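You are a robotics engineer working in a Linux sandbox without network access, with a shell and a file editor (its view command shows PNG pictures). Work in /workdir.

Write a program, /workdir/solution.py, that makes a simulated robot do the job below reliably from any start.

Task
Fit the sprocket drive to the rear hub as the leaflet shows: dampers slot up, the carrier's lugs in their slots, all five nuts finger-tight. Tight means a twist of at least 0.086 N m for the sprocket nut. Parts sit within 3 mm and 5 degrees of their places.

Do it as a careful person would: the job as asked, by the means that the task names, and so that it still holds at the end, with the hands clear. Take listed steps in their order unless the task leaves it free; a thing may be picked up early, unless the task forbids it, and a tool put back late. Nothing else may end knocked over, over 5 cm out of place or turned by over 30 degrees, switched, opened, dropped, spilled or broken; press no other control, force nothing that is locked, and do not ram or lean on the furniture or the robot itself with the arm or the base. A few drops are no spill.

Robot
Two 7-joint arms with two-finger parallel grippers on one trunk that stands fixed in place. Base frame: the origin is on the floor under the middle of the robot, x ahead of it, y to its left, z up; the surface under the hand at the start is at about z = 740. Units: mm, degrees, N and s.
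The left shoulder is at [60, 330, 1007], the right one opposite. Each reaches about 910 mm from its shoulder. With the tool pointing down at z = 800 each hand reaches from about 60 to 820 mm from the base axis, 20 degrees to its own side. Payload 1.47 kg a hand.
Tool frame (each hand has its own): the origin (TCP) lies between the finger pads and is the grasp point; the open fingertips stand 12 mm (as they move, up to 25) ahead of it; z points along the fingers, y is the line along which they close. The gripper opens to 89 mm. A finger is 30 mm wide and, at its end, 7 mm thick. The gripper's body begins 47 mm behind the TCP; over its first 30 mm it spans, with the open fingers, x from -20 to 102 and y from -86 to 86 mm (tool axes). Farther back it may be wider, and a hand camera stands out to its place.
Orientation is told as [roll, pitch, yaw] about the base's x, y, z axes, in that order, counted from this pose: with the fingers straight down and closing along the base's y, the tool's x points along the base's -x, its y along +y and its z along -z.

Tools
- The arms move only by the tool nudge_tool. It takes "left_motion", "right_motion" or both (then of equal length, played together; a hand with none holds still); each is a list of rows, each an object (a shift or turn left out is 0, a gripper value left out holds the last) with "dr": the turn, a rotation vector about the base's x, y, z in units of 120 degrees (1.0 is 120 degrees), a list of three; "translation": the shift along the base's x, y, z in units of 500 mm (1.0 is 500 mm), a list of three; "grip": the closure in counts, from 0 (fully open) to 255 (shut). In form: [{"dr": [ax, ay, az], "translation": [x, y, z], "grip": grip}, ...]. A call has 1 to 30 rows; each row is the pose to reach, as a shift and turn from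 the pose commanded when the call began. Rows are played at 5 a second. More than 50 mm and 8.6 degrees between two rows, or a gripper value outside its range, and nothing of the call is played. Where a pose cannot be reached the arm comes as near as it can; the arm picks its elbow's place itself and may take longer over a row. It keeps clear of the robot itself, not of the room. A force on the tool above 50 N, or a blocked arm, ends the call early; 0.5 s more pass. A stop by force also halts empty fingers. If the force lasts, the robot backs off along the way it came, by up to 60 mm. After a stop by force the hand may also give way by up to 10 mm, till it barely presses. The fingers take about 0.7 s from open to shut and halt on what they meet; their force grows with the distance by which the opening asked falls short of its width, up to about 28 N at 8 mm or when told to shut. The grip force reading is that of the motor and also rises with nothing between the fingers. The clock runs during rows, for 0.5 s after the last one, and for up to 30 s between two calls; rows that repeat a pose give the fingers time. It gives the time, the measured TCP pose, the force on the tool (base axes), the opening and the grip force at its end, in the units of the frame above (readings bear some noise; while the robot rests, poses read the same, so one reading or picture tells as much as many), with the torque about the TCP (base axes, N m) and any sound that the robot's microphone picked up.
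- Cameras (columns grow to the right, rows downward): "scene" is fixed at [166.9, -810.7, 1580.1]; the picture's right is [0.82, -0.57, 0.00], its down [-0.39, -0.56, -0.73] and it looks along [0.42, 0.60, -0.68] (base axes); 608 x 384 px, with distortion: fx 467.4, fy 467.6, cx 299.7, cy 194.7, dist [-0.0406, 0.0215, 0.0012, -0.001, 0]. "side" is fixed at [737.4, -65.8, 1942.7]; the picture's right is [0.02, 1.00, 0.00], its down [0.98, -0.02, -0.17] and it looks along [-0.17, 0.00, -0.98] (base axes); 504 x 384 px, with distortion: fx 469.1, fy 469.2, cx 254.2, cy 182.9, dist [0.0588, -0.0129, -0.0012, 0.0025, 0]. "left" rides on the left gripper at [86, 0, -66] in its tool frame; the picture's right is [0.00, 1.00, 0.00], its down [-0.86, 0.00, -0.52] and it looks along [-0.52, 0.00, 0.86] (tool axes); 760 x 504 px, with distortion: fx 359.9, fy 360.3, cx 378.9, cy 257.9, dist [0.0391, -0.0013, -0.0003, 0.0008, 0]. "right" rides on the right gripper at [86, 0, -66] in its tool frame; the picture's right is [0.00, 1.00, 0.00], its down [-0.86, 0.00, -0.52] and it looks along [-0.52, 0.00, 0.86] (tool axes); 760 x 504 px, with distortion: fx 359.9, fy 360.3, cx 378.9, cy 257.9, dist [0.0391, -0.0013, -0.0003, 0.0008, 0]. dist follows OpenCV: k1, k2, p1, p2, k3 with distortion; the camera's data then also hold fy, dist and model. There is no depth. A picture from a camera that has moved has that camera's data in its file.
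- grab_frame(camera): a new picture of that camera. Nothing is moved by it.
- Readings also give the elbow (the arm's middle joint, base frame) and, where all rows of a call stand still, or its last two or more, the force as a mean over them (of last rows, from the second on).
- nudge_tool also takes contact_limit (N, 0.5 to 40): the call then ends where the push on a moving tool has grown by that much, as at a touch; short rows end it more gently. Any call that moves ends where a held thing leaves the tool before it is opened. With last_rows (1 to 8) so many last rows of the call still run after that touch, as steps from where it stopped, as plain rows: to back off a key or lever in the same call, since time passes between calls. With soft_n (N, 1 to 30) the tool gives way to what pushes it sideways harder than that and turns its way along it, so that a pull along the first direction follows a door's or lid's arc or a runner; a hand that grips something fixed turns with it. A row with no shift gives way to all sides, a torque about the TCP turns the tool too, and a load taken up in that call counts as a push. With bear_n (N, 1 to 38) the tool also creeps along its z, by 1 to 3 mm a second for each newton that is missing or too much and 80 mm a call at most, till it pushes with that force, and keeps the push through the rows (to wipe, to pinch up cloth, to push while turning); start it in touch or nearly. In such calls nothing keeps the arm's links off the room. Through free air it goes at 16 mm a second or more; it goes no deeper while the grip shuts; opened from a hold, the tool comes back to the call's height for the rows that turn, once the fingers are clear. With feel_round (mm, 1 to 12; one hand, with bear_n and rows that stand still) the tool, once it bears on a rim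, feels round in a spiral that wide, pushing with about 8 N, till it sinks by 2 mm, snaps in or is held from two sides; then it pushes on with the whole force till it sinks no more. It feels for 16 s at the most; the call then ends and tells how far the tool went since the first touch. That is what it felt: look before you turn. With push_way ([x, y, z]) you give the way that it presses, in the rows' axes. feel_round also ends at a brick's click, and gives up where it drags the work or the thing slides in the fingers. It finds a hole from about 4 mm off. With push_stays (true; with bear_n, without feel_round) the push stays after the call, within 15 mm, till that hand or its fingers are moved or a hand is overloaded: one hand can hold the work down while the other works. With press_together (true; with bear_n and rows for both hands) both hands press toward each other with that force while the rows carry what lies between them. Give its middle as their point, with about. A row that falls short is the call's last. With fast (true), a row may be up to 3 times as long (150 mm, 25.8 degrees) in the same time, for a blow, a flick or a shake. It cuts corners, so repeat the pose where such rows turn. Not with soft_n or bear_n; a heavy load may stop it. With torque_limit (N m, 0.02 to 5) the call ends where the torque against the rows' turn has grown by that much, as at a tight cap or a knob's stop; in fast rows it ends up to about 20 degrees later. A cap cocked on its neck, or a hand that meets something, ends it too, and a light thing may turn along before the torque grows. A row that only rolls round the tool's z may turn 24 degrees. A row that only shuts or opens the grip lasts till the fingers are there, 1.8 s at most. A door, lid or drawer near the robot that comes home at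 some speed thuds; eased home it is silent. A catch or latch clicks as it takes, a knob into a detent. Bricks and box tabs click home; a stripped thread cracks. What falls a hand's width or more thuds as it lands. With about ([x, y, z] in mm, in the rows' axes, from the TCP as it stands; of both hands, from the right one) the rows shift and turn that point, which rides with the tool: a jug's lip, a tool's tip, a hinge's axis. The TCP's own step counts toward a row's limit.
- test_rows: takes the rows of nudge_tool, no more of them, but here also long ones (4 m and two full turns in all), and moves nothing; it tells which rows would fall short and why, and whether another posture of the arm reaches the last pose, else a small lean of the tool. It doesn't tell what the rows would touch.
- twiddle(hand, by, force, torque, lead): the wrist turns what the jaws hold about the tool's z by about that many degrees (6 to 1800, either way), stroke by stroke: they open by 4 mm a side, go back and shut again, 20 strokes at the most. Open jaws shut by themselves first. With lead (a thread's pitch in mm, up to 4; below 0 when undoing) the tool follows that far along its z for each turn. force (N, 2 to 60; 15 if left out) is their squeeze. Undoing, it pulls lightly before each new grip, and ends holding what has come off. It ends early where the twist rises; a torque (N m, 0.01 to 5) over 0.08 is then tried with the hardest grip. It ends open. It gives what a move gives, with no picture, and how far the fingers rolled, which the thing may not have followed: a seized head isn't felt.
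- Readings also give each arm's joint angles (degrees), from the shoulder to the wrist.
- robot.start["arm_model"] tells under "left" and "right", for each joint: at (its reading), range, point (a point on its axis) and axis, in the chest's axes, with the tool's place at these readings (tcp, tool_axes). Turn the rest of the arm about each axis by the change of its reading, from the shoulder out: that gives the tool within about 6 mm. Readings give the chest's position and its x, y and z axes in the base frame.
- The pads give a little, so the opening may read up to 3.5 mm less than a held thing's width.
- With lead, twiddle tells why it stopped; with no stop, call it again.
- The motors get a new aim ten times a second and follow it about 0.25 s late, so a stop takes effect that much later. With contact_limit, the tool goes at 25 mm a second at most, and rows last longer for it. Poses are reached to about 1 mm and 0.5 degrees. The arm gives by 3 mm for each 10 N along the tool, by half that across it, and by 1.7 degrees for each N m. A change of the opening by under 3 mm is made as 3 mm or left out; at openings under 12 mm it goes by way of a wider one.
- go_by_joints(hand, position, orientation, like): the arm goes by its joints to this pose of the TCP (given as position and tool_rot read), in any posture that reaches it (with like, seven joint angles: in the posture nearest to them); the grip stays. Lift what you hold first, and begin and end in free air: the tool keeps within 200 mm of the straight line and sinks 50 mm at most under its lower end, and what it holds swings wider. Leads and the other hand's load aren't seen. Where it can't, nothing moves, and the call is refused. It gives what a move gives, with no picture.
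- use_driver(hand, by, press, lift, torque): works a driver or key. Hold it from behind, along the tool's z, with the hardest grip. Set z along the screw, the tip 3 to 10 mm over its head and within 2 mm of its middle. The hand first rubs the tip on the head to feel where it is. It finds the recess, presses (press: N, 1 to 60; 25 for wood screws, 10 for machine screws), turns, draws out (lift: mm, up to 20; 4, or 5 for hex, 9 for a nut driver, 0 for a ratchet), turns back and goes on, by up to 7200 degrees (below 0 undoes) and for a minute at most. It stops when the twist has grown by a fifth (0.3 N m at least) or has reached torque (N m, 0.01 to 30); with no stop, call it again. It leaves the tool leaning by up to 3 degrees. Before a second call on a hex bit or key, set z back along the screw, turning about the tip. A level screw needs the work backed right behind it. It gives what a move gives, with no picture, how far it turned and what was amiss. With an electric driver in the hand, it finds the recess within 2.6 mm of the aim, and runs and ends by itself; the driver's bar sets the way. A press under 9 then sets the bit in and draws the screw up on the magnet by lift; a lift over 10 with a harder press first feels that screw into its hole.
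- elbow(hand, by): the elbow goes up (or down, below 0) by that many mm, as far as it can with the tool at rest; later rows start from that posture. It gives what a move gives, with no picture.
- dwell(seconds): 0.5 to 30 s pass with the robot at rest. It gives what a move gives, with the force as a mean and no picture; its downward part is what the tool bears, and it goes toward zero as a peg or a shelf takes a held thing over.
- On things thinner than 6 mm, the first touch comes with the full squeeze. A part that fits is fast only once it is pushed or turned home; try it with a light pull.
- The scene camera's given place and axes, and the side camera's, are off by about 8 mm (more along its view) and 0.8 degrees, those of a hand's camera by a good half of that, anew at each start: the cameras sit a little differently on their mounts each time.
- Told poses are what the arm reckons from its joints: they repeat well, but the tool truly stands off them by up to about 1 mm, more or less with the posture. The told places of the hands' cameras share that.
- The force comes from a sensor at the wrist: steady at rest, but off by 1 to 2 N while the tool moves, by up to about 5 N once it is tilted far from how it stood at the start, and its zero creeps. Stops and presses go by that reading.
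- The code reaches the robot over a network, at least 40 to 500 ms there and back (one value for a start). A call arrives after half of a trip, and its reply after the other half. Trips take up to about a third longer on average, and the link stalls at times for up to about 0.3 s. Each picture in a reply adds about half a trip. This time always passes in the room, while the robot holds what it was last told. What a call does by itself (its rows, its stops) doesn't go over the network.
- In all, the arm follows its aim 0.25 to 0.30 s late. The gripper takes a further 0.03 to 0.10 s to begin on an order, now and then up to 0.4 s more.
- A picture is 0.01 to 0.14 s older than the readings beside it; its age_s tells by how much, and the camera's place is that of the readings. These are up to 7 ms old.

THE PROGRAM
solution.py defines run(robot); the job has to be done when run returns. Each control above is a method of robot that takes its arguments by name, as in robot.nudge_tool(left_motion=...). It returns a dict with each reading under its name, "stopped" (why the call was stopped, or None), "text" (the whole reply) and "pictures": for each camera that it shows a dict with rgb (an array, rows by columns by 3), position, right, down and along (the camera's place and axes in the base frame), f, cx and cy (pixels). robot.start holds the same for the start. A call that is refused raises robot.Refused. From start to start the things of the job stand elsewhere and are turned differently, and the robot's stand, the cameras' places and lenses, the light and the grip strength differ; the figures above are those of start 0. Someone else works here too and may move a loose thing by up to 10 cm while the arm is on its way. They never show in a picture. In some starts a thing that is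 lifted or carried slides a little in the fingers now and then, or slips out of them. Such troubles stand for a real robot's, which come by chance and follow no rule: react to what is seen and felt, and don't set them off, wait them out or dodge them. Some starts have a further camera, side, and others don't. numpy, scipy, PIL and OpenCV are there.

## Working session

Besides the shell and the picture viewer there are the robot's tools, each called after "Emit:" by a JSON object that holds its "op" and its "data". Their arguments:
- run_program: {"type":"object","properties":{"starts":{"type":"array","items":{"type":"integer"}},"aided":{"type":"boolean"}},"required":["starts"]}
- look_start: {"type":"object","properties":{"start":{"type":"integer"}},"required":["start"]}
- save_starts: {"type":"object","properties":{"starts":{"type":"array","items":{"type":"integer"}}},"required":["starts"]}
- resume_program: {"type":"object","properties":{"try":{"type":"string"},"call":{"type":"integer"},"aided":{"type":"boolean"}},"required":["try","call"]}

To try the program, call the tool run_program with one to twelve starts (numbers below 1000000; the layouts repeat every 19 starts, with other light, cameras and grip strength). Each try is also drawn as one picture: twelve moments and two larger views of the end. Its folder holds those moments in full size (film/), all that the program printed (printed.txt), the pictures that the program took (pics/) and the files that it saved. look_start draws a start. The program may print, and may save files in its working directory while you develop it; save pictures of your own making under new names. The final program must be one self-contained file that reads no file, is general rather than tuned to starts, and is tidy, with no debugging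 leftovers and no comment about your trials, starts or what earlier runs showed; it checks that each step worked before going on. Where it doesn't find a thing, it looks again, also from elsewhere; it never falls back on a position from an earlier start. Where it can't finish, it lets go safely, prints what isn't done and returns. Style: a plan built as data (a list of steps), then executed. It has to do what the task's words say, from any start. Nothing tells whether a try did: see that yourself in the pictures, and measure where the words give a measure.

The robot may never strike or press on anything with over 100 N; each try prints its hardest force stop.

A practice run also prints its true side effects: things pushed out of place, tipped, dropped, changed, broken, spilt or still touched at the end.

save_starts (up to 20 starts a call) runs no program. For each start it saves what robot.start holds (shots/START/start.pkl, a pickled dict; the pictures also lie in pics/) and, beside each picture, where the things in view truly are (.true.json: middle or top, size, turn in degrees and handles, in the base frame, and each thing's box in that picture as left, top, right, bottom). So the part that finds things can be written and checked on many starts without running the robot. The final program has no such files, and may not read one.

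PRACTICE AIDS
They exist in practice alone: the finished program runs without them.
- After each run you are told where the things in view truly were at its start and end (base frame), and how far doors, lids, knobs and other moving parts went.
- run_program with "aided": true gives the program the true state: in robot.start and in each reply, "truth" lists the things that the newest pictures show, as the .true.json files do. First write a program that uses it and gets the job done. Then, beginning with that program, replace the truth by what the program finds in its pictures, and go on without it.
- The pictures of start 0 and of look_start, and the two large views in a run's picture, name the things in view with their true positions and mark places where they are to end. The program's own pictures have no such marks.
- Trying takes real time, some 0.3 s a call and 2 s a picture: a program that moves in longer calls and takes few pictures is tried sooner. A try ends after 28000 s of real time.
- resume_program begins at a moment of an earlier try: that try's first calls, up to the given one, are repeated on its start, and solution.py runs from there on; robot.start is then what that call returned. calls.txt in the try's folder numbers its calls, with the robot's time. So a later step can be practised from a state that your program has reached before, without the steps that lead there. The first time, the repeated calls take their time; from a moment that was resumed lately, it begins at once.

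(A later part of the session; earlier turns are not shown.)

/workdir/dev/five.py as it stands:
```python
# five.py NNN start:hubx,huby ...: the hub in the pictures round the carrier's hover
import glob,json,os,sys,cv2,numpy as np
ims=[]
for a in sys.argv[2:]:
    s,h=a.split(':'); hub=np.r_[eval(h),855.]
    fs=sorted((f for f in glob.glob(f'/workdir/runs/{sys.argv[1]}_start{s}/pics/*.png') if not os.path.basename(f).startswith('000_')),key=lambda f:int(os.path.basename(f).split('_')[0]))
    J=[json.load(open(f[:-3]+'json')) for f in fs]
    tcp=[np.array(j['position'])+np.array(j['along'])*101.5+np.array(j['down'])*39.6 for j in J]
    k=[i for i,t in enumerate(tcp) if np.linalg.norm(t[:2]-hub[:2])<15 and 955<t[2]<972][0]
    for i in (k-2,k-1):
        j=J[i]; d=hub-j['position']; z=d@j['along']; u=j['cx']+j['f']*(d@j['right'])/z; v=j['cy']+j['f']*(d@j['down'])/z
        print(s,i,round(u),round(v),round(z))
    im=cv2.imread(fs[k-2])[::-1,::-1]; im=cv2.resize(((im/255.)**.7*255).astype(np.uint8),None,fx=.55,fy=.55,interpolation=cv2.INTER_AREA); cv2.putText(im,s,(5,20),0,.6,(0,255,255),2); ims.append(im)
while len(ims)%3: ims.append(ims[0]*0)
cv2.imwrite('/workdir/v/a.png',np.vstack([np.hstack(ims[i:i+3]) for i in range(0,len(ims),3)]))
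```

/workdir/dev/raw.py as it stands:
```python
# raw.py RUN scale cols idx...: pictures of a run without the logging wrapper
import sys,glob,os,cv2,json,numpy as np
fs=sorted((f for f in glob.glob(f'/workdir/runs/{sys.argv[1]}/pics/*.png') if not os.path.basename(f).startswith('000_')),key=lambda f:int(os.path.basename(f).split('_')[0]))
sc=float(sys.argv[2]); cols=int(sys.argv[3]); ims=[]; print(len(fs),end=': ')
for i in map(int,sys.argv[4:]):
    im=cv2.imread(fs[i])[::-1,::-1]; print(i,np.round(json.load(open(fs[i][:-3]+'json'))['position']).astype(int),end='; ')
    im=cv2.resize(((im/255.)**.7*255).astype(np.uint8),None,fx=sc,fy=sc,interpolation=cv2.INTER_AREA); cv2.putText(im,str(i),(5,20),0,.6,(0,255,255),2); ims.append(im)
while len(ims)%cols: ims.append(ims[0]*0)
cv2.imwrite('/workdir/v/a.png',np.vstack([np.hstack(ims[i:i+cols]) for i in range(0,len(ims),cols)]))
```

Emit:
{"op": "run_program", "data": {"starts": [188,189,190,191,192,193,194,195,196,197,198,199]}}

```text
start 188: the program ran to its end; ended at 1550 s after 523 calls; force stops 0; side effects: none; picture: runs/040_start188/film.png
truly, at the start (base frame, mm): rubber damper middle [345.0, 588.0, 751.0], turned 109.0 degrees; rubber damper middle [259.0, 396.0, 751.0], turned -1.0 degrees; rubber damper middle [349.0, 679.0, 751.0], turned 12.0 degrees; rubber damper middle [295.0, 291.0, 751.0], turned 110.0 degrees; rubber damper middle [466.0, 675.0, 751.0], turned 90.0 degrees; sprocket carrier middle [472.0, 380.0, 760.0], turned 126.0 degrees; rear sprocket middle [488.0, -124.0, 761.0], turned -89.0 degrees; axle collar middle [279.0, 194.0, 748.0], turned 19.0 degrees; sprocket nut middle [305.0, -221.0, 746.0], turned -114.0 degrees; sprocket nut middle [290.0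, 37.0, 746.0], turned -79.0 degrees; sprocket nut middle [267.0, -21.0, 746.0], turned -75.0 degrees; sprocket nut middle [347.0, 42.0, 746.0], turned -117.0 degrees; sprocket nut middle [469.0, 13.0, 746.0], turned -167.0 degrees; sprocket rest middle [488.0, -124.0, 749.0], turned -89.0 degrees
truly, at the end (base frame, mm): rubber damper middle [422.0, 238.0, 844.0], turned 126.0 degrees; rubber damper middle [405.0, 185.0, 844.0], turned -161.0 degrees; rubber damper middle [450.0, 153.0, 844.0], turned -89.0 degrees; rubber damper middle [477.0, 239.0, 844.0], turned 54.0 degrees; rubber damper middle [495.0, 186.0, 844.0], turned -17.0 degrees; sprocket carrier middle [450.0, 200.0, 860.0], turned 54.0 degrees; rear sprocket middle [450.0, 200.0, 866.0], turned -90.0 degrees; axle collar middle [451.0, 200.0, 888.0], turned 157.0 degrees; sprocket nut middle [482.0, 156.0, 875.0], turned -93.0 degrees; sprocket nut middle [502.0, 217.0, 875.0], turned -23.0 degrees; sprocket nut middle [398.0, 217.0, 875.0], turned -27.0 degrees; sprocket nut middle [450.0, 255.0, 875.0], turned -129.0 degrees; sprocket nut middle [418.0, 155.0, 875.0], turned -166.0 degrees
Nut 1 is tight: 0.21 N m.
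Nut 2 is tight: 0.25 N m.
Nut 3 is tight: 0.21 N m.
Nut 4 is tight: 0.23 N m.
Nut 5 is tight: 0.22 N m.
The sprocket drive is fitted.

start 189: the program ran to its end; ended at 1623 s after 543 calls; force stops 0; side effects: none; picture: runs/040_start189/film.png
truly, at the start (base frame, mm): rubber damper middle [408.0, 494.0, 751.0], turned -152.0 degrees; rubber damper middle [248.0, 162.0, 751.0], turned 17.0 degrees; rubber damper middle [504.0, 425.0, 751.0], turned -105.0 degrees; rubber damper middle [560.0, 562.0, 751.0], turned 2.0 degrees; rubber damper middle [362.0, 272.0, 751.0], turned 13.0 degrees; sprocket carrier middle [524.0, 288.0, 760.0], turned -9.0 degrees; rear sprocket middle [507.0, -227.0, 761.0], turned -90.0 degrees; axle collar middle [287.0, 422.0, 748.0], turned 118.0 degrees; sprocket nut middle [444.0, -83.0, 746.0], turned 115.0 degrees; sprocket nut middle [286.0, -414.0, 746.0], turned 165.0 degrees; sprocket nut middle [355.0, -66.0, 746.0], turned 4.0 degrees; sprocket nut middle [313.0, 120.0, 746.0], turned 138.0 degrees; sprocket nut middle [300.0, -63.0, 746.0], turned -111.0 degrees; sprocket rest middle [507.0, -227.0, 749.0], turned -90.0 degrees
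truly, at the end (base frame, mm): rubber damper middle [450.0, 53.0, 844.0], turned -90.0 degrees; rubber damper middle [477.0, 138.0, 844.0], turned 54.0 degrees; rubber damper middle [422.0, 138.0, 844.0], turned 127.0 degrees; rubber damper middle [405.0, 85.0, 844.0], turned -161.0 degrees; sprocket carrier middle [450.0, 100.0, 860.0], turned -18.0 degrees; rear sprocket middle [451.0, 100.0, 866.0], turned -18.0 degrees; axle collar middle [450.0, 100.0, 888.0], turned 77.0 degrees; sprocket nut middle [482.0, 55.0, 875.0], turned 145.0 degrees; sprocket nut middle [398.0, 117.0, 875.0], turned -148.0 degrees; sprocket nut middle [417.0, 55.0, 875.0], turned 74.0 degrees; sprocket nut middle [450.0, 155.0, 875.0], turned -160.0 degrees; sprocket nut middle [502.0, 117.0, 875.0], turned -169.0 degrees
Nut 1 is tight: 0.26 N m.
Nut 2 is tight: 0.22 N m.
Nut 3 is tight: 0.23 N m.
Nut 4 is tight: 0.26 N m.
Nut 5 is tight: 0.26 N m.
The sprocket drive is fitted.

start 190: the program ran to its end; ended at 1687 s after 605 calls; force stops 0; side effects: none; picture: runs/040_start190/film.png
truly, at the start (base frame, mm): rubber damper middle [447.0, 242.0, 751.0], turned 113.0 degrees; rubber damper middle [451.0, 151.0, 751.0], turned -92.0 degrees; rubber damper middle [655.0, 258.0, 751.0], turned -179.0 degrees; rubber damper middle [551.0, 337.0, 751.0], turned -41.0 degrees; rubber damper middle [541.0, 259.0, 751.0], turned -76.0 degrees; sprocket carrier middle [625.0, 77.0, 760.0], turned -126.0 degrees; rear sprocket middle [608.0, -431.0, 761.0], turned -90.0 degrees; axle collar middle [722.0, -159.0, 748.0], turned -2.0 degrees; sprocket nut middle [703.0, -283.0, 746.0], turned -107.0 degrees; sprocket nut middle [631.0, -292.0, 746.0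], turned 172.0 degrees; sprocket nut middle [673.0, -568.0, 746.0], turned 71.0 degrees; sprocket nut middle [417.0, -267.0, 746.0], turned 62.0 degrees; sprocket nut middle [578.0, -296.0, 746.0], turned 179.0 degrees; sprocket rest middle [608.0, -431.0, 749.0], turned -90.0 degrees
truly, at the end (base frame, mm): rubber damper middle [628.0, -112.0, 844.0], turned 55.0 degrees; rubber damper middle [600.0, -198.0, 844.0], turned -89.0 degrees; rubber damper middle [572.0, -112.0, 844.0], turned 127.0 degrees; rubber damper middle [555.0, -165.0, 844.0], turned -161.0 degrees; rubber damper middle [645.0, -164.0, 844.0], turned -17.0 degrees; sprocket carrier middle [600.0, -150.0, 860.0], turned -162.0 degrees; rear sprocket middle [601.0, -150.0, 866.0], turned -90.0 degrees; axle collar middle [600.0, -150.0, 888.0], turned 45.0 degrees; sprocket nut middle [653.0, -133.0, 875.0], turned 6.0 degrees; sprocket nut middle [548.0, -133.0, 875.0], turned -58.0 degrees; sprocket nut middle [633.0, -195.0, 875.0], turned 55.0 degrees; sprocket nut middle [568.0, -195.0, 875.0], turned 13.0 degrees; sprocket nut middle [600.0, -95.0, 875.0], turned -40.0 degrees; sprocket rest middle [608.0, -432.0, 749.0], turned -90.0 degrees
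Nut 1 is tight: 0.21 N m.
Nut 2 is tight: 0.26 N m.
Nut 3 is tight: 0.23 N m.
Nut 4 is tight: 0.26 N m.
Nut 5 is tight: 0.28 N m.
The sprocket drive is fitted.

start 191: the program ran to its end; ended at 1850 s after 652 calls; force stops 0; side effects: none; picture: runs/040_start191/film.png
truly, at the start (base frame, mm): rubber damper middle [372.0, 270.0, 751.0], turned 20.0 degrees; rubber damper middle [652.0, 566.0, 751.0], turned 37.0 degrees; rubber damper middle [353.0, 398.0, 751.0], turned -124.0 degrees; rubber damper middle [461.0, 504.0, 751.0], turned 16.0 degrees; rubber damper middle [746.0, 445.0, 751.0], turned -143.0 degrees; sprocket carrier middle [566.0, 303.0, 760.0], turned 131.0 degrees; rear sprocket middle [451.0, -103.0, 761.0], turned -95.0 degrees; axle collar middle [345.0, 542.0, 748.0], turned 107.0 degrees; sprocket nut middle [489.0, -334.0, 746.0], turned 10.0 degrees; sprocket nut middle [316.0, -329.0, 746.0], turned -22.0 degrees; sprocket nut middle [498.0, -257.0, 746.0], turned 113.0 degrees; sprocket nut middle [312.0, 80.0, 746.0], turned -57.0 degrees; sprocket nut middle [310.0, -104.0, 746.0], turned -93.0 degrees; sprocket rest middle [451.0, -103.0, 749.0], turned -95.0 degrees
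truly, at the end (base frame, mm): rubber damper middle [500.0, 53.0, 844.0], turned -90.0 degrees; rubber damper middle [455.0, 85.0, 844.0], turned -161.0 degrees; rubber damper middle [545.0, 85.0, 844.0], turned -18.0 degrees; sprocket carrier middle [500.0, 100.0, 860.0], turned 126.0 degrees; rear sprocket middle [500.0, 100.0, 866.0], turned -91.0 degrees; axle collar middle [500.0, 100.0, 888.0], turned 35.0 degrees; sprocket nut middle [500.0, 155.0, 875.0], turned 14.0 degrees; sprocket nut middle [467.0, 55.0, 875.0], turned 42.0 degrees; sprocket nut middle [532.0, 55.0, 875.0], turned 145.0 degrees; sprocket nut middle [552.0, 116.0, 875.0], turned -62.0 degrees; sprocket nut middle [448.0, 117.0, 875.0], turned -89.0 degrees
Could not fit damper 1, slot up: the damper got away.
Could not fit damper 4, slot up: the damper got away.
Could not fit damper 5, slot up: the damper got away.
Could not set the carrier's lugs into the slots: the carrier got away.
Could not screw on nut 4: the nut got away.
Nut 1 is tight: 0.22 N m.
Nut 2 is tight: 0.27 N m.
Nut 3 is tight: 0.28 N m.
Nut 4 is tight: 0.27 N m.
Nut 5 is tight: 0.26 N m.
The sprocket drive is fitted.

start 192: the program ran to its end; ended at 1915 s after 569 calls; force stops 0; side effects: none; picture: runs/040_start192/film.png
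truly, at the start (base frame, mm): rubber damper middle [518.0, 600.0, 751.0], turned 50.0 degrees; rubber damper middle [436.0, 403.0, 751.0], turned -123.0 degrees; rubber damper middle [560.0, 275.0, 751.0], turned -107.0 degrees; rubber damper middle [394.0, 525.0, 751.0], turned -27.0 degrees; rubber damper middle [312.0, 560.0, 751.0], turned -6.0 degrees; sprocket carrier middle [591.0, 395.0, 760.0], turned 93.0 degrees; rear sprocket middle [556.0, -92.0, 761.0], turned -81.0 degrees; axle collar middle [425.0, 299.0, 748.0], turned -13.0 degrees; sprocket nut middle [392.0, -167.0, 746.0], turned 156.0 degrees; sprocket nut middle [328.0, 155.0, 746.0], turned -79.0 degrees; sprocket nut middle [404.0, -57.0, 746.0], turned 104.0 degrees; sprocket nut middle [319.0, -229.0, 746.0], turned -1.0 degrees; sprocket nut middle [439.0, -310.0, 746.0], turned 98.0 degrees; sprocket rest middle [556.0, -92.0, 749.0], turned -81.0 degrees
truly, at the end (base frame, mm): rubber damper middle [527.0, 189.0, 844.0], turned 54.0 degrees; rubber damper middle [455.0, 135.0, 844.0], turned -161.0 degrees; rubber damper middle [546.0, 136.0, 844.0], turned -17.0 degrees; rubber damper middle [500.0, 102.0, 844.0], turned -89.0 degrees; rubber damper middle [472.0, 188.0, 844.0], turned 126.0 degrees; sprocket carrier middle [500.0, 150.0, 860.0], turned 54.0 degrees; rear sprocket middle [500.0, 150.0, 866.0], turned -90.0 degrees; axle collar middle [500.0, 150.0, 888.0], turned -30.0 degrees; sprocket nut middle [552.0, 167.0, 875.0], turned 159.0 degrees; sprocket nut middle [500.0, 205.0, 875.0], turned 19.0 degrees; sprocket nut middle [468.0, 106.0, 875.0], turned 137.0 degrees; sprocket nut middle [448.0, 167.0, 875.0], turned 32.0 degrees; sprocket nut middle [533.0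, 106.0, 875.0], turned 146.0 degrees
Nut 1 is tight: 0.27 N m.
Nut 2 is tight: 0.21 N m.
Nut 3 is tight: 0.25 N m.
Nut 4 is tight: 0.23 N m.
Nut 5 is tight: 0.21 N m.
The sprocket drive is fitted.

start 193: the program ran to its end; ended at 2411 s after 872 calls; force stops 0; side effects: none; picture: runs/040_start193/film.png
truly, at the start (base frame, mm): rubber damper middle [638.0, 282.0, 751.0], turned 86.0 degrees; rubber damper middle [728.0, 397.0, 751.0], turned 125.0 degrees; rubber damper middle [463.0, 214.0, 751.0], turned 46.0 degrees; rubber damper middle [563.0, 290.0, 751.0], turned -180.0 degrees; rubber damper middle [490.0, 90.0, 751.0], turned 17.0 degrees; sprocket carrier middle [658.0, 164.0, 760.0], turned 87.0 degrees; rear sprocket middle [647.0, -313.0, 761.0], turned -87.0 degrees; axle collar middle [749.0, -64.0, 748.0], turned -21.0 degrees; sprocket nut middle [457.0, -310.0, 746.0], turned -88.0 degrees; sprocket nut middle [395.0, -21.0, 746.0], turned -116.0 degrees; sprocket nut middle [746.0, -172.0, 746.0], turned -60.0 degrees; sprocket nut middle [409.0, -359.0, 746.0], turned -180.0 degrees; sprocket nut middle [439.0, -169.0, 746.0], turned 92.0 degrees
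truly, at the end (base frame, mm): rubber damper middle [628.0, -12.0, 844.0], turned 54.0 degrees; rubber damper middle [645.0, -64.0, 844.0], turned -17.0 degrees; rubber damper middle [572.0, -12.0, 844.0], turned 127.0 degrees; rubber damper middle [555.0, -65.0, 844.0], turned -161.0 degrees; rubber damper middle [600.0, -97.0, 844.0], turned -90.0 degrees; sprocket carrier middle [600.0, -50.0, 860.0], turned 54.0 degrees; rear sprocket middle [600.0, -49.0, 866.0], turned -162.0 degrees; axle collar middle [600.0, -50.0, 888.0], turned 56.0 degrees; sprocket nut middle [568.0, -95.0, 875.0], turned -108.0 degrees; sprocket nut middle [600.0, 5.0, 875.0], turned -161.0 degrees; sprocket nut middle [548.0, -33.0, 875.0], turned -88.0 degrees; sprocket nut middle [652.0, -33.0, 875.0], turned -173.0 degrees; sprocket nut middle [632.0, -95.0, 875.0], turned 25.0 degrees
Could not fit damper 5, slot up: the damper got away.
Could not fit damper 5, slot up: the damper got away.
Could not fit damper 5, slot up: the damper got away.
Could not lower the sprocket over the studs: the sprocket got away.
Nut 1 is tight: 0.21 N m.
Nut 2 is tight: 0.26 N m.
Nut 3 is tight: 0.23 N m.
Nut 4 is tight: 0.28 N m.
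Nut 5 is tight: 0.26 N m.
The sprocket drive is fitted.

start 194: the program ran to its end; ended at 1543 s after 519 calls; force stops 0; side effects: none; picture: runs/040_start194/film.png
truly, at the start (base frame, mm): rubber damper middle [330.0, 311.0, 751.0], turned -97.0 degrees; rubber damper middle [602.0, 445.0, 751.0], turned -159.0 degrees; rubber damper middle [319.0, 138.0, 751.0], turned -37.0 degrees; rubber damper middle [418.0, 429.0, 751.0], turned 135.0 degrees; rubber damper middle [405.0, 556.0, 751.0], turned 135.0 degrees; sprocket carrier middle [469.0, 278.0, 760.0], turned 79.0 degrees; rear sprocket middle [488.0, -213.0, 761.0], turned -86.0 degrees; axle collar middle [278.0, 23.0, 748.0], turned -149.0 degrees; sprocket nut middle [464.0, -374.0, 746.0], turned -154.0 degrees; sprocket nut middle [318.0, -153.0, 746.0], turned 7.0 degrees; sprocket nut middle [332.0, -349.0, 746.0], turned 78.0 degrees; sprocket nut middle [297.0, -413.0, 746.0], turned 131.0 degrees; sprocket nut middle [358.0, -404.0, 746.0], turned -90.0 degrees
truly, at the end (base frame, mm): rubber damper middle [405.0, -15.0, 844.0], turned -161.0 degrees; rubber damper middle [477.0, 38.0, 844.0], turned 54.0 degrees; rubber damper middle [495.0, -14.0, 844.0], turned -17.0 degrees; sprocket carrier middle [450.0, 0.0, 860.0], turned 54.0 degrees; rear sprocket middle [450.0, 0.0, 866.0], turned -18.0 degrees; axle collar middle [450.0, 0.0, 888.0], turned -41.0 degrees; sprocket nut middle [502.0, 17.0, 875.0], turned -144.0 degrees; sprocket nut middle [450.0, 55.0, 875.0], turned -98.0 degrees; sprocket nut middle [418.0, -45.0, 875.0], turned 16.0 degrees; sprocket nut middle [482.0, -45.0, 875.0], turned -155.0 degrees; sprocket nut middle [398.0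, 17.0, 875.0], turned -29.0 degrees
Nut 1 is tight: 0.21 N m.
Nut 2 is tight: 0.21 N m.
Nut 3 is tight: 0.27 N m.
Nut 4 is tight: 0.23 N m.
Nut 5 is tight: 0.23 N m.
The sprocket drive is fitted.

start 195: the program ran to its end; ended at 1627 s after 549 calls; force stops 0; side effects: none; picture: runs/040_start195/film.png
truly, at the start (base frame, mm): rubber damper middle [367.0, 394.0, 751.0], turned 66.0 degrees; rubber damper middle [470.0, 370.0, 751.0], turned -83.0 degrees; rubber damper middle [303.0, 307.0, 751.0], turned 6.0 degrees; rubber damper middle [386.0, 274.0, 751.0], turned 179.0 degrees; rubber damper middle [433.0, 185.0, 751.0], turned 176.0 degrees; sprocket carrier middle [581.0, 192.0, 760.0], turned 11.0 degrees; rear sprocket middle [536.0, -267.0, 761.0], turned -89.0 degrees; axle collar middle [463.0, 108.0, 748.0], turned 54.0 degrees; sprocket nut middle [322.0, 18.0, 746.0], turned -25.0 degrees; sprocket nut middle [310.0, -149.0, 746.0], turned 59.0 degrees; sprocket nut middle [429.0, -251.0, 746.0], turned 76.0 degrees; sprocket nut middle [384.0, -262.0, 746.0], turned -174.0 degrees; sprocket nut middle [439.0, -415.0, 746.0], turned 119.0 degrees
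truly, at the end (base frame, mm): rubber damper middle [545.0, -64.0, 844.0], turned -17.0 degrees; rubber damper middle [500.0, -97.0, 844.0], turned -90.0 degrees; rubber damper middle [528.0, -11.0, 844.0], turned 54.0 degrees; rubber damper middle [472.0, -12.0, 844.0], turned 126.0 degrees; rubber damper middle [455.0, -65.0, 844.0], turned -162.0 degrees; sprocket carrier middle [500.0, -50.0, 860.0], turned -18.0 degrees; rear sprocket middle [500.0, -50.0, 866.0], turned -18.0 degrees; axle collar middle [500.0, -50.0, 888.0], turned 12.0 degrees; sprocket nut middle [448.0, -33.0, 875.0], turned 2.0 degrees; sprocket nut middle [532.0, -94.0, 875.0], turned 24.0 degrees; sprocket nut middle [552.0, -33.0, 875.0], turned 127.0 degrees; sprocket nut middle [500.0, 5.0, 875.0], turned -160.0 degrees; sprocket nut middle [468.0, -94.0, 875.0], turned 98.0 degrees
Nut 1 is tight: 0.21 N m.
Nut 2 is tight: 0.23 N m.
Nut 3 is tight: 0.23 N m.
Nut 4 is tight: 0.29 N m.
Nut 5 is tight: 0.24 N m.
The sprocket drive is fitted.

start 196: the program ran to its end; ended at 1724 s after 563 calls; force stops 0; side effects: none; picture: runs/040_start196/film.png
truly, at the start (base frame, mm): rubber damper middle [343.0, 510.0, 751.0], turned 145.0 degrees; rubber damper middle [290.0, 279.0, 751.0], turned 85.0 degrees; rubber damper middle [565.0, 316.0, 751.0], turned 24.0 degrees; rubber damper middle [398.0, 408.0, 751.0], turned 16.0 degrees; rubber damper middle [598.0, 479.0, 751.0], turned 52.0 degrees; sprocket carrier middle [438.0, 269.0, 760.0], turned 5.0 degrees; rear sprocket middle [498.0, -212.0, 761.0], turned -81.0 degrees; axle collar middle [473.0, 407.0, 748.0], turned -51.0 degrees; sprocket nut middle [403.0, -47.0, 746.0], turned -60.0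 degrees; sprocket nut middle [290.0, 74.0, 746.0], turned 84.0 degrees; sprocket nut middle [295.0, -159.0, 746.0], turned 80.0 degrees; sprocket nut middle [530.0, -65.0, 746.0], turned 130.0 degrees; sprocket nut middle [263.0, 1.0, 746.0], turned 141.0 degrees; leaflet middle [757.0, 11.0, 873.0], turned -97.0 degrees; sprocket rest middle [498.0, -212.0, 749.0], turned -81.0 degrees
truly, at the end (base frame, mm): rubber damper middle [405.0, 85.0, 844.0], turned -161.0 degrees; rubber damper middle [478.0, 139.0, 844.0], turned 55.0 degrees; rubber damper middle [495.0, 85.0, 844.0], turned -17.0 degrees; rubber damper middle [422.0, 138.0, 844.0], turned 127.0 degrees; rubber damper middle [450.0, 52.0, 844.0], turned -90.0 degrees; sprocket carrier middle [450.0, 100.0, 860.0], turned -162.0 degrees; rear sprocket middle [451.0, 100.0, 866.0], turned -18.0 degrees; axle collar middle [450.0, 100.0, 888.0], turned -92.0 degrees; sprocket nut middle [450.0, 155.0, 875.0], turned -72.0 degrees; sprocket nut middle [398.0, 117.0, 875.0], turned -148.0 degrees; sprocket nut middle [418.0, 56.0, 875.0], turned 72.0 degrees; sprocket nut middle [502.0, 117.0, 875.0], turned 156.0 degrees; sprocket nut middle [482.0, 56.0, 875.0], turned 146.0 degrees
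Nut 1 is tight: 0.28 N m.
Nut 2 is tight: 0.22 N m.
Nut 3 is tight: 0.22 N m.
Nut 4 is tight: 0.27 N m.
Nut 5 is tight: 0.24 N m.
The sprocket drive is fitted.

start 197: the program ran to its end; ended at 1710 s after 570 calls; force stops 0; side effects: none; picture: runs/040_start197/film.png
truly, at the start (base frame, mm): rubber damper middle [438.0, 409.0, 751.0], turned -113.0 degrees; rubber damper middle [455.0, 713.0, 751.0], turned -42.0 degrees; rubber damper middle [383.0, 310.0, 751.0], turned -133.0 degrees; rubber damper middle [511.0, 543.0, 751.0], turned 91.0 degrees; rubber damper middle [635.0, 576.0, 751.0], turned 21.0 degrees; sprocket carrier middle [643.0, 426.0, 760.0], turned -173.0 degrees; rear sprocket middle [581.0, -114.0, 761.0], turned -103.0 degrees; axle collar middle [371.0, 669.0, 748.0], turned 48.0 degrees; sprocket nut middle [415.0, 153.0, 746.0], turned -11.0 degrees; sprocket nut middle [400.0, -147.0, 746.0], turned -128.0 degrees; sprocket nut middle [702.0, 146.0, 746.0], turned 13.0 degrees; sprocket nut middle [380.0, 56.0, 746.0], turned 62.0 degrees; sprocket nut middle [407.0, -286.0, 746.0], turned 88.0 degrees
truly, at the end (base frame, mm): rubber damper middle [550.0, 153.0, 844.0], turned -89.0 degrees; rubber damper middle [522.0, 238.0, 844.0], turned 127.0 degrees; rubber damper middle [595.0, 186.0, 844.0], turned -17.0 degrees; sprocket carrier middle [550.0, 200.0, 860.0], turned -162.0 degrees; rear sprocket middle [550.0, 200.0, 866.0], turned -90.0 degrees; axle collar middle [551.0, 200.0, 888.0], turned -16.0 degrees; sprocket nut middle [550.0, 255.0, 875.0], turned 51.0 degrees; sprocket nut middle [498.0, 217.0, 875.0], turned -90.0 degrees; sprocket nut middle [518.0, 156.0, 875.0],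 turned 13.0 degrees; sprocket nut middle [602.0, 217.0, 875.0], turned 99.0 degrees; sprocket nut middle [582.0, 155.0, 875.0], turned 148.0 degrees
Nut 1 is tight: 0.21 N m.
Nut 2 is tight: 0.28 N m.
Nut 3 is tight: 0.21 N m.
Nut 4 is tight: 0.26 N m.
Nut 5 is tight: 0.21 N m.
Could not slide the collar onto the axle: the collar got away.
The sprocket drive is fitted.

start 198: the program ran to its end; ended at 1628 s after 541 calls; force stops 0; side effects: none; picture: runs/040_start198/film.png
truly, at the start (base frame, mm): rubber damper middle [342.0, 581.0, 751.0], turned -177.0 degrees; rubber damper middle [349.0, 675.0, 751.0], turned -60.0 degrees; rubber damper middle [284.0, 220.0, 751.0], turned 52.0 degrees; rubber damper middle [618.0, 514.0, 751.0], turned -87.0 degrees; rubber damper middle [257.0, 602.0, 751.0], turned -23.0 degrees; sprocket carrier middle [434.0, 444.0, 760.0], turned -7.0 degrees; rear sprocket middle [499.0, -121.0, 761.0], turned -93.0 degrees; axle collar middle [287.0, 298.0, 748.0], turned 174.0 degrees; sprocket nut middle [282.0, -270.0, 746.0], turned 35.0 degrees; sprocket nut middle [317.0, 86.0, 746.0], turned 121.0 degrees; sprocket nut middle [494.0, 56.0, 746.0], turned 48.0 degrees; sprocket nut middle [590.0, 122.0, 746.0], turned 59.0 degrees; sprocket nut middle [270.0, -75.0, 746.0], turned -157.0 degrees; sprocket rest middle [499.0, -121.0, 749.0], turned -93.0 degrees; leaflet middle [734.0, 183.0, 873.0], turned -90.0 degrees
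truly, at the end (base frame, mm): rubber damper middle [477.0, 238.0, 844.0], turned 54.0 degrees; rubber damper middle [495.0, 186.0, 844.0], turned -17.0 degrees; rubber damper middle [450.0, 153.0, 844.0], turned -90.0 degrees; rubber damper middle [405.0, 185.0, 844.0], turned -161.0 degrees; rubber damper middle [422.0, 238.0, 844.0], turned 127.0 degrees; sprocket carrier middle [450.0, 200.0, 860.0], turned -18.0 degrees; rear sprocket middle [450.0, 200.0, 866.0], turned -90.0 degrees; axle collar middle [450.0, 200.0, 888.0], turned -138.0 degrees; sprocket nut middle [417.0, 156.0, 875.0], turned -80.0 degrees; sprocket nut middle [502.0, 217.0, 875.0], turned -141.0 degrees; sprocket nut middle [398.0, 217.0, 875.0], turned 95.0 degrees; sprocket nut middle [482.0, 155.0, 875.0], turned -174.0 degrees; sprocket nut middle [450.0, 255.0, 875.0], turned -70.0 degrees
Nut 1 is tight: 0.21 N m.
Nut 2 is tight: 0.23 N m.
Nut 3 is tight: 0.21 N m.
Nut 4 is tight: 0.27 N m.
Nut 5 is tight: 0.21 N m.
The sprocket drive is fitted.

start 199: the program ran to its end; ended at 1796 s after 579 calls; force stops 0; side effects: none; picture: runs/040_start199/film.png
truly, at the start (base frame, mm): rubber damper middle [575.0, 403.0, 751.0], turned -137.0 degrees; rubber damper middle [373.0, 235.0, 751.0], turned 152.0 degrees; rubber damper middle [276.0, 106.0, 751.0], turned -140.0 degrees; rubber damper middle [370.0, 345.0, 751.0], turned 102.0 degrees; rubber damper middle [276.0, 400.0, 751.0], turned -101.0 degrees; sprocket carrier middle [519.0, 260.0, 760.0], turned 12.0 degrees; rear sprocket middle [487.0, -311.0, 761.0], turned -93.0 degrees; axle collar middle [266.0, 254.0, 748.0], turned 35.0 degrees; sprocket nut middle [392.0, -169.0, 746.0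], turned -161.0 degrees; sprocket nut middle [577.0, -106.0, 746.0], turned -60.0 degrees; sprocket nut middle [313.0, -233.0, 746.0], turned 0.0 degrees; sprocket nut middle [357.0, -467.0, 746.0], turned -171.0 degrees; sprocket nut middle [334.0, -304.0, 746.0], turned 81.0 degrees
truly, at the end (base frame, mm): rubber damper middle [451.0, -48.0, 844.0], turned -89.0 degrees; rubber damper middle [422.0, 38.0, 844.0], turned 127.0 degrees; rubber damper middle [405.0, -15.0, 844.0], turned -162.0 degrees; rubber damper middle [478.0, 38.0, 844.0], turned 53.0 degrees; rubber damper middle [495.0, -14.0, 844.0], turned -17.0 degrees; sprocket carrier middle [450.0, 0.0, 860.0], turned -18.0 degrees; rear sprocket middle [451.0, 0.0, 866.0], turned -18.0 degrees; axle collar middle [451.0, 0.0, 888.0], turned 27.0 degrees; sprocket nut middle [450.0, 55.0, 875.0], turned 141.0 degrees; sprocket nut middle [418.0, -45.0, 875.0], turned 16.0 degrees; sprocket nut middle [503.0, 17.0, 875.0], turned 36.0 degrees; sprocket nut middle [483.0, -45.0, 875.0], turned -155.0 degrees; sprocket nut middle [398.0, 17.0, 875.0], turned 93.0 degrees; sprocket rest middle [487.0, -311.0, 749.0], turned -93.0 degrees
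Could not move small parts out of the way: the nut got away.
Nut 1 is tight: 0.26 N m.
Nut 2 is tight: 0.23 N m.
Nut 3 is tight: 0.24 N m.
Nut 4 is tight: 0.21 N m.
Nut 5 is tight: 0.23 N m.
The sprocket drive is fitted.
```

```bash
cd /workdir; python dev/five.py 040 191:500,100 193:600,-50 194:450,0 197:550,200 189:450,100 | tr '\n' ';'; tail -3 runs/040_start191/calls.txt; grep -c 'got away' runs/040_*/printed.txt | grep -v ':0'
```

```text
191 67 760 147 192;191 68 1708 417 55;193 113 816 -145 137;193 114 -26455 11458 -2;194 35 976 -50 151;194 36 7750 -1090 12;197 40 824 159 197;197 41 1889 452 58;189 37 768 60 171;189 38 2449 124 32;650 1843.0 s grab_frame
651 1848.7 s nudge_tool
652 1849.9 s go_by_joints
runs/040_start191/printed.txt:5
runs/040_start193/printed.txt:4
runs/040_start197/printed.txt:1
runs/040_start199/printed.txt:1
```

View /workdir/runs/040_start191/film.png

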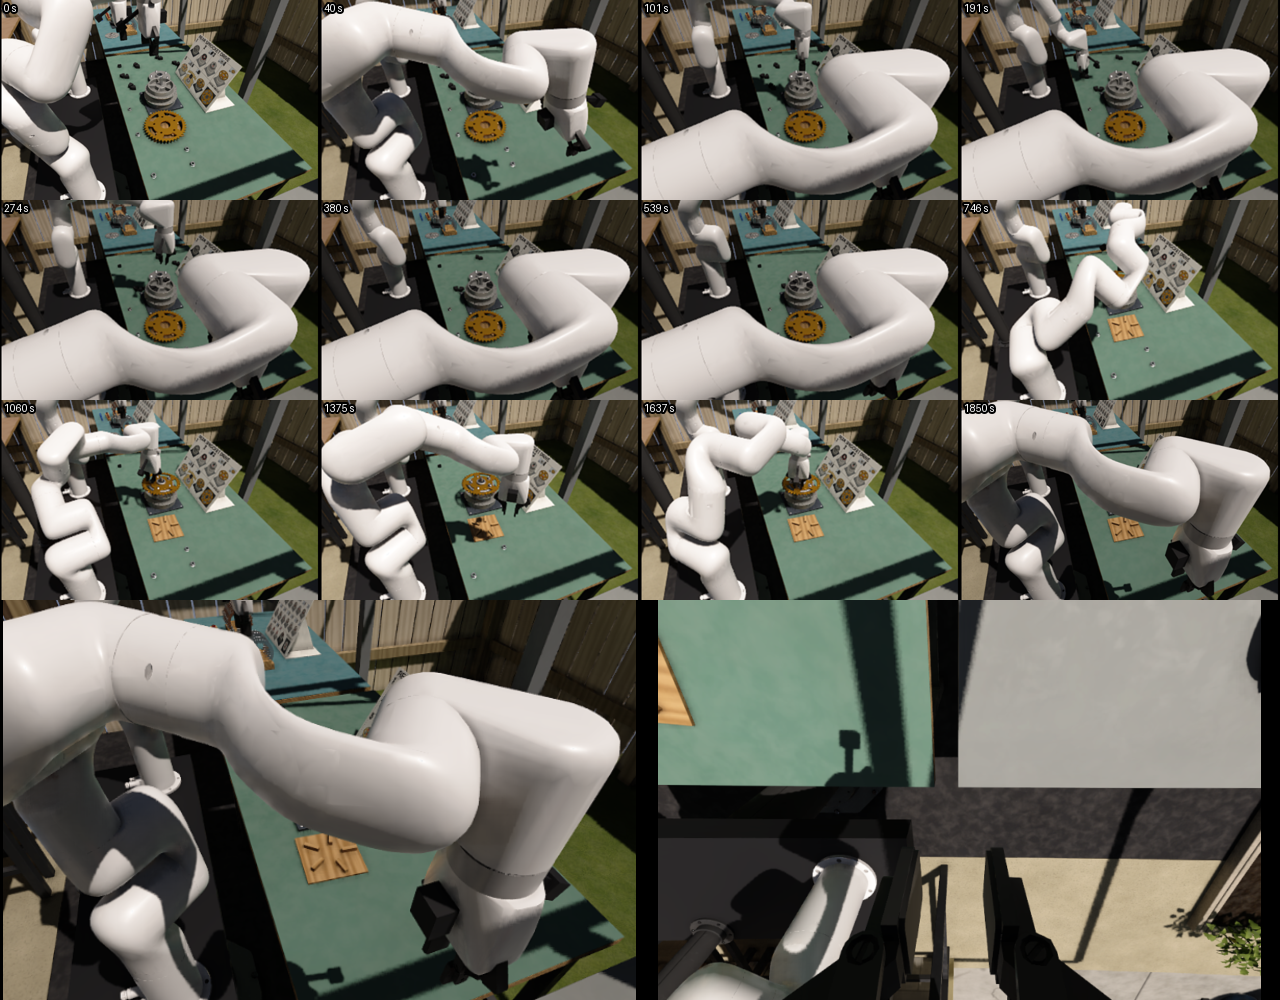

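View /workdir/runs/040_start193/film.png

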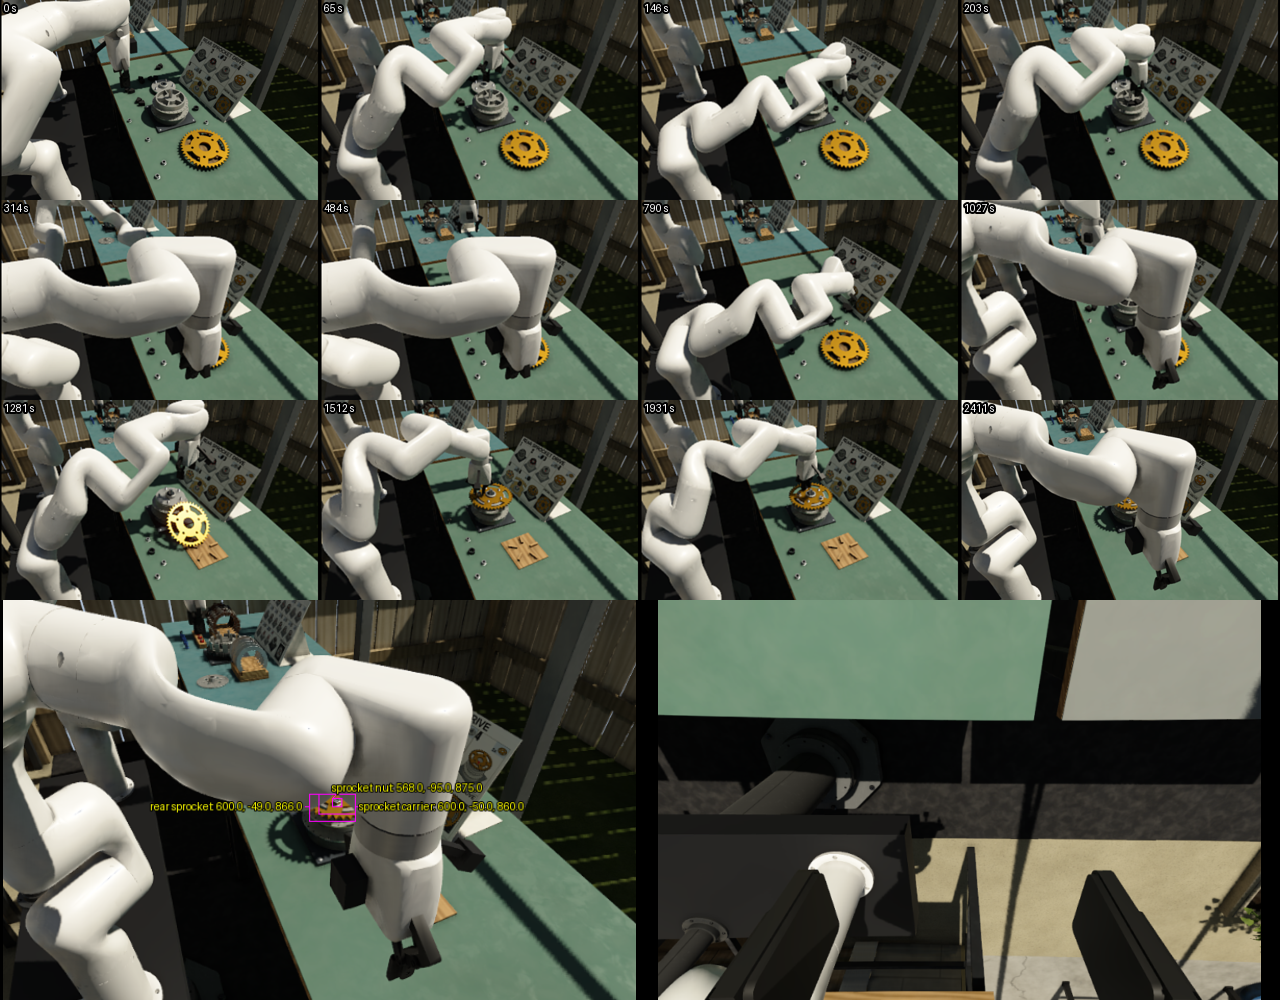

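```bash
cd /workdir && python dev/raw.py 040_start191 0.55 3 61 62 64 65 66 -1; md5sum solution.py solution_040.py; grep -n -E "open\(|pickle|truth|aided|imwrite|TODO|debug" solution.py; grep -n "print(" solution.py; grep -n '#' solution.py | cut -c1-170 | grep -v -- '-----'
```

```text
117: 61 [ 490  138 1092]; 62 [ 710  235 1092]; 64 [ 591  450 1092]; 65 [ 718  257 1092]; 66 [ 503  152 1092]; -1 [ 437   42 1051]; 18ea1a79d69e389c499435602a4d8e78  solution.py
18ea1a79d69e389c499435602a4d8e78  solution_040.py
1696:                print(f"Nut {number + 1} is tight: {torque:.2f} N m.")
1762:        print(f"Could not {step.words}: {trouble}.")
1777:            print("Not done: " + "; ".join(step.words for step in PLAN[index:-1]) + ".")
1779:    print("The sprocket drive is fitted.")
29:DAMPER_SEAT, CARRIER_SEAT = -21.7, -15.8                    # undersides, from the hub's rim
30:SPROCKET_SEAT, NUT_SEAT, CARRIER_TOP = 23.8, 30.8, 40.8     # from the ends of the carrier's lugs
33:LEAST_TORQUE, FULL_TORQUE = 0.14, 0.2                       # N m; 0.086 counts as tight
228:    curves = [line([x, 0, z], [x, 5, z], 0.7) for x in (-9.5, 10.5) for z in (0, 4)]     # the web under the slot
283:Grasp = namedtuple("Grasp", "tool width opening cost")      # tool: its pose in the part's frame
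284:Pinch = namedtuple("Pinch", "yaws x width opening")         # opposite sides of a part, on which pads can bear
298:    face: float             # the height of its widest face
299:    period: float = 72.0    # the turn after which it looks the same
300:    rest: float = 0.0       # how far over the table it lies
303:    tilts: tuple = (0,)     # the turns about its y in which it can come to rest, the handier first
304:    grasps: list = ()       # those by which it can be mounted
305:    pinches: list = ()      # for getting it out of a tight place, or turning it over
579:# A place to look at, how likely it is, the poses that a part may have there, and how far off it may be.
796:        self.bias = np.zeros(3)     # what makes both arms agree on the hub's place
798:        self.held = None            # a Part whose frame is given in the tool's
801:        self.missed = []            # poses of which the hand fell short
984:            on_flats = abs(self.opening - NUT_FLATS) < 1.3      # past a corner, the jaws would snap it back
994:RUN_IN = 35.0       # the hand goes this far along its fingers to a grasp, which gets it under an overhang
1001:    return np.array([(-15.5, 15.5, y + 7.6, tip, 1.5), (-15.5, 15.5, y + 13, tip - 12.7, 1.5),     # fingers
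1002:                     (-20, 20, y + 25, -12, 4), (-20, 20, y + 40, -24, 4), (-21, 21, 70, -35, 6),  # their links
1003:                     (-27, 27, 60, -77, 6), (-59, 40, 50, -82, 8),                                 # body
1004:                     (0, 104, 25, -48, 4), (0, 114, 25, -62, 6)])                                  # camera
1032:        self.dropped = {}       # for each kind, where one of them last fell
1033:        self.astray = set()     # the kinds of which one has to be looked for
1278:        self.source = None      # where the held part was taken from
1538:        if kind is DAMPER:      # black rubber looks a little smaller than it is, and so farther off
```

View /workdir/v/a.png

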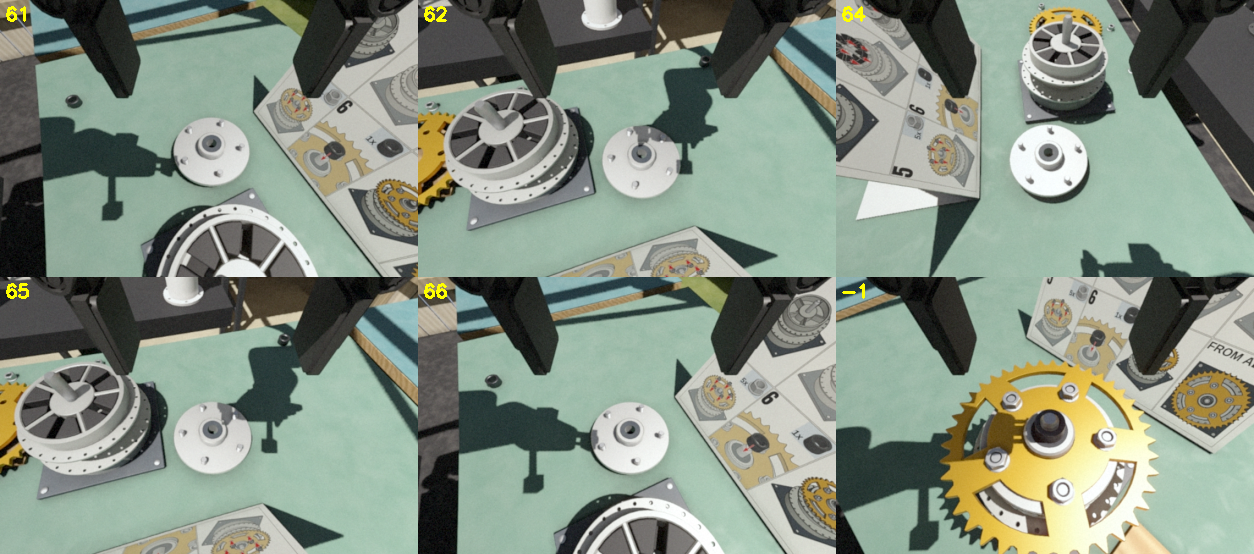

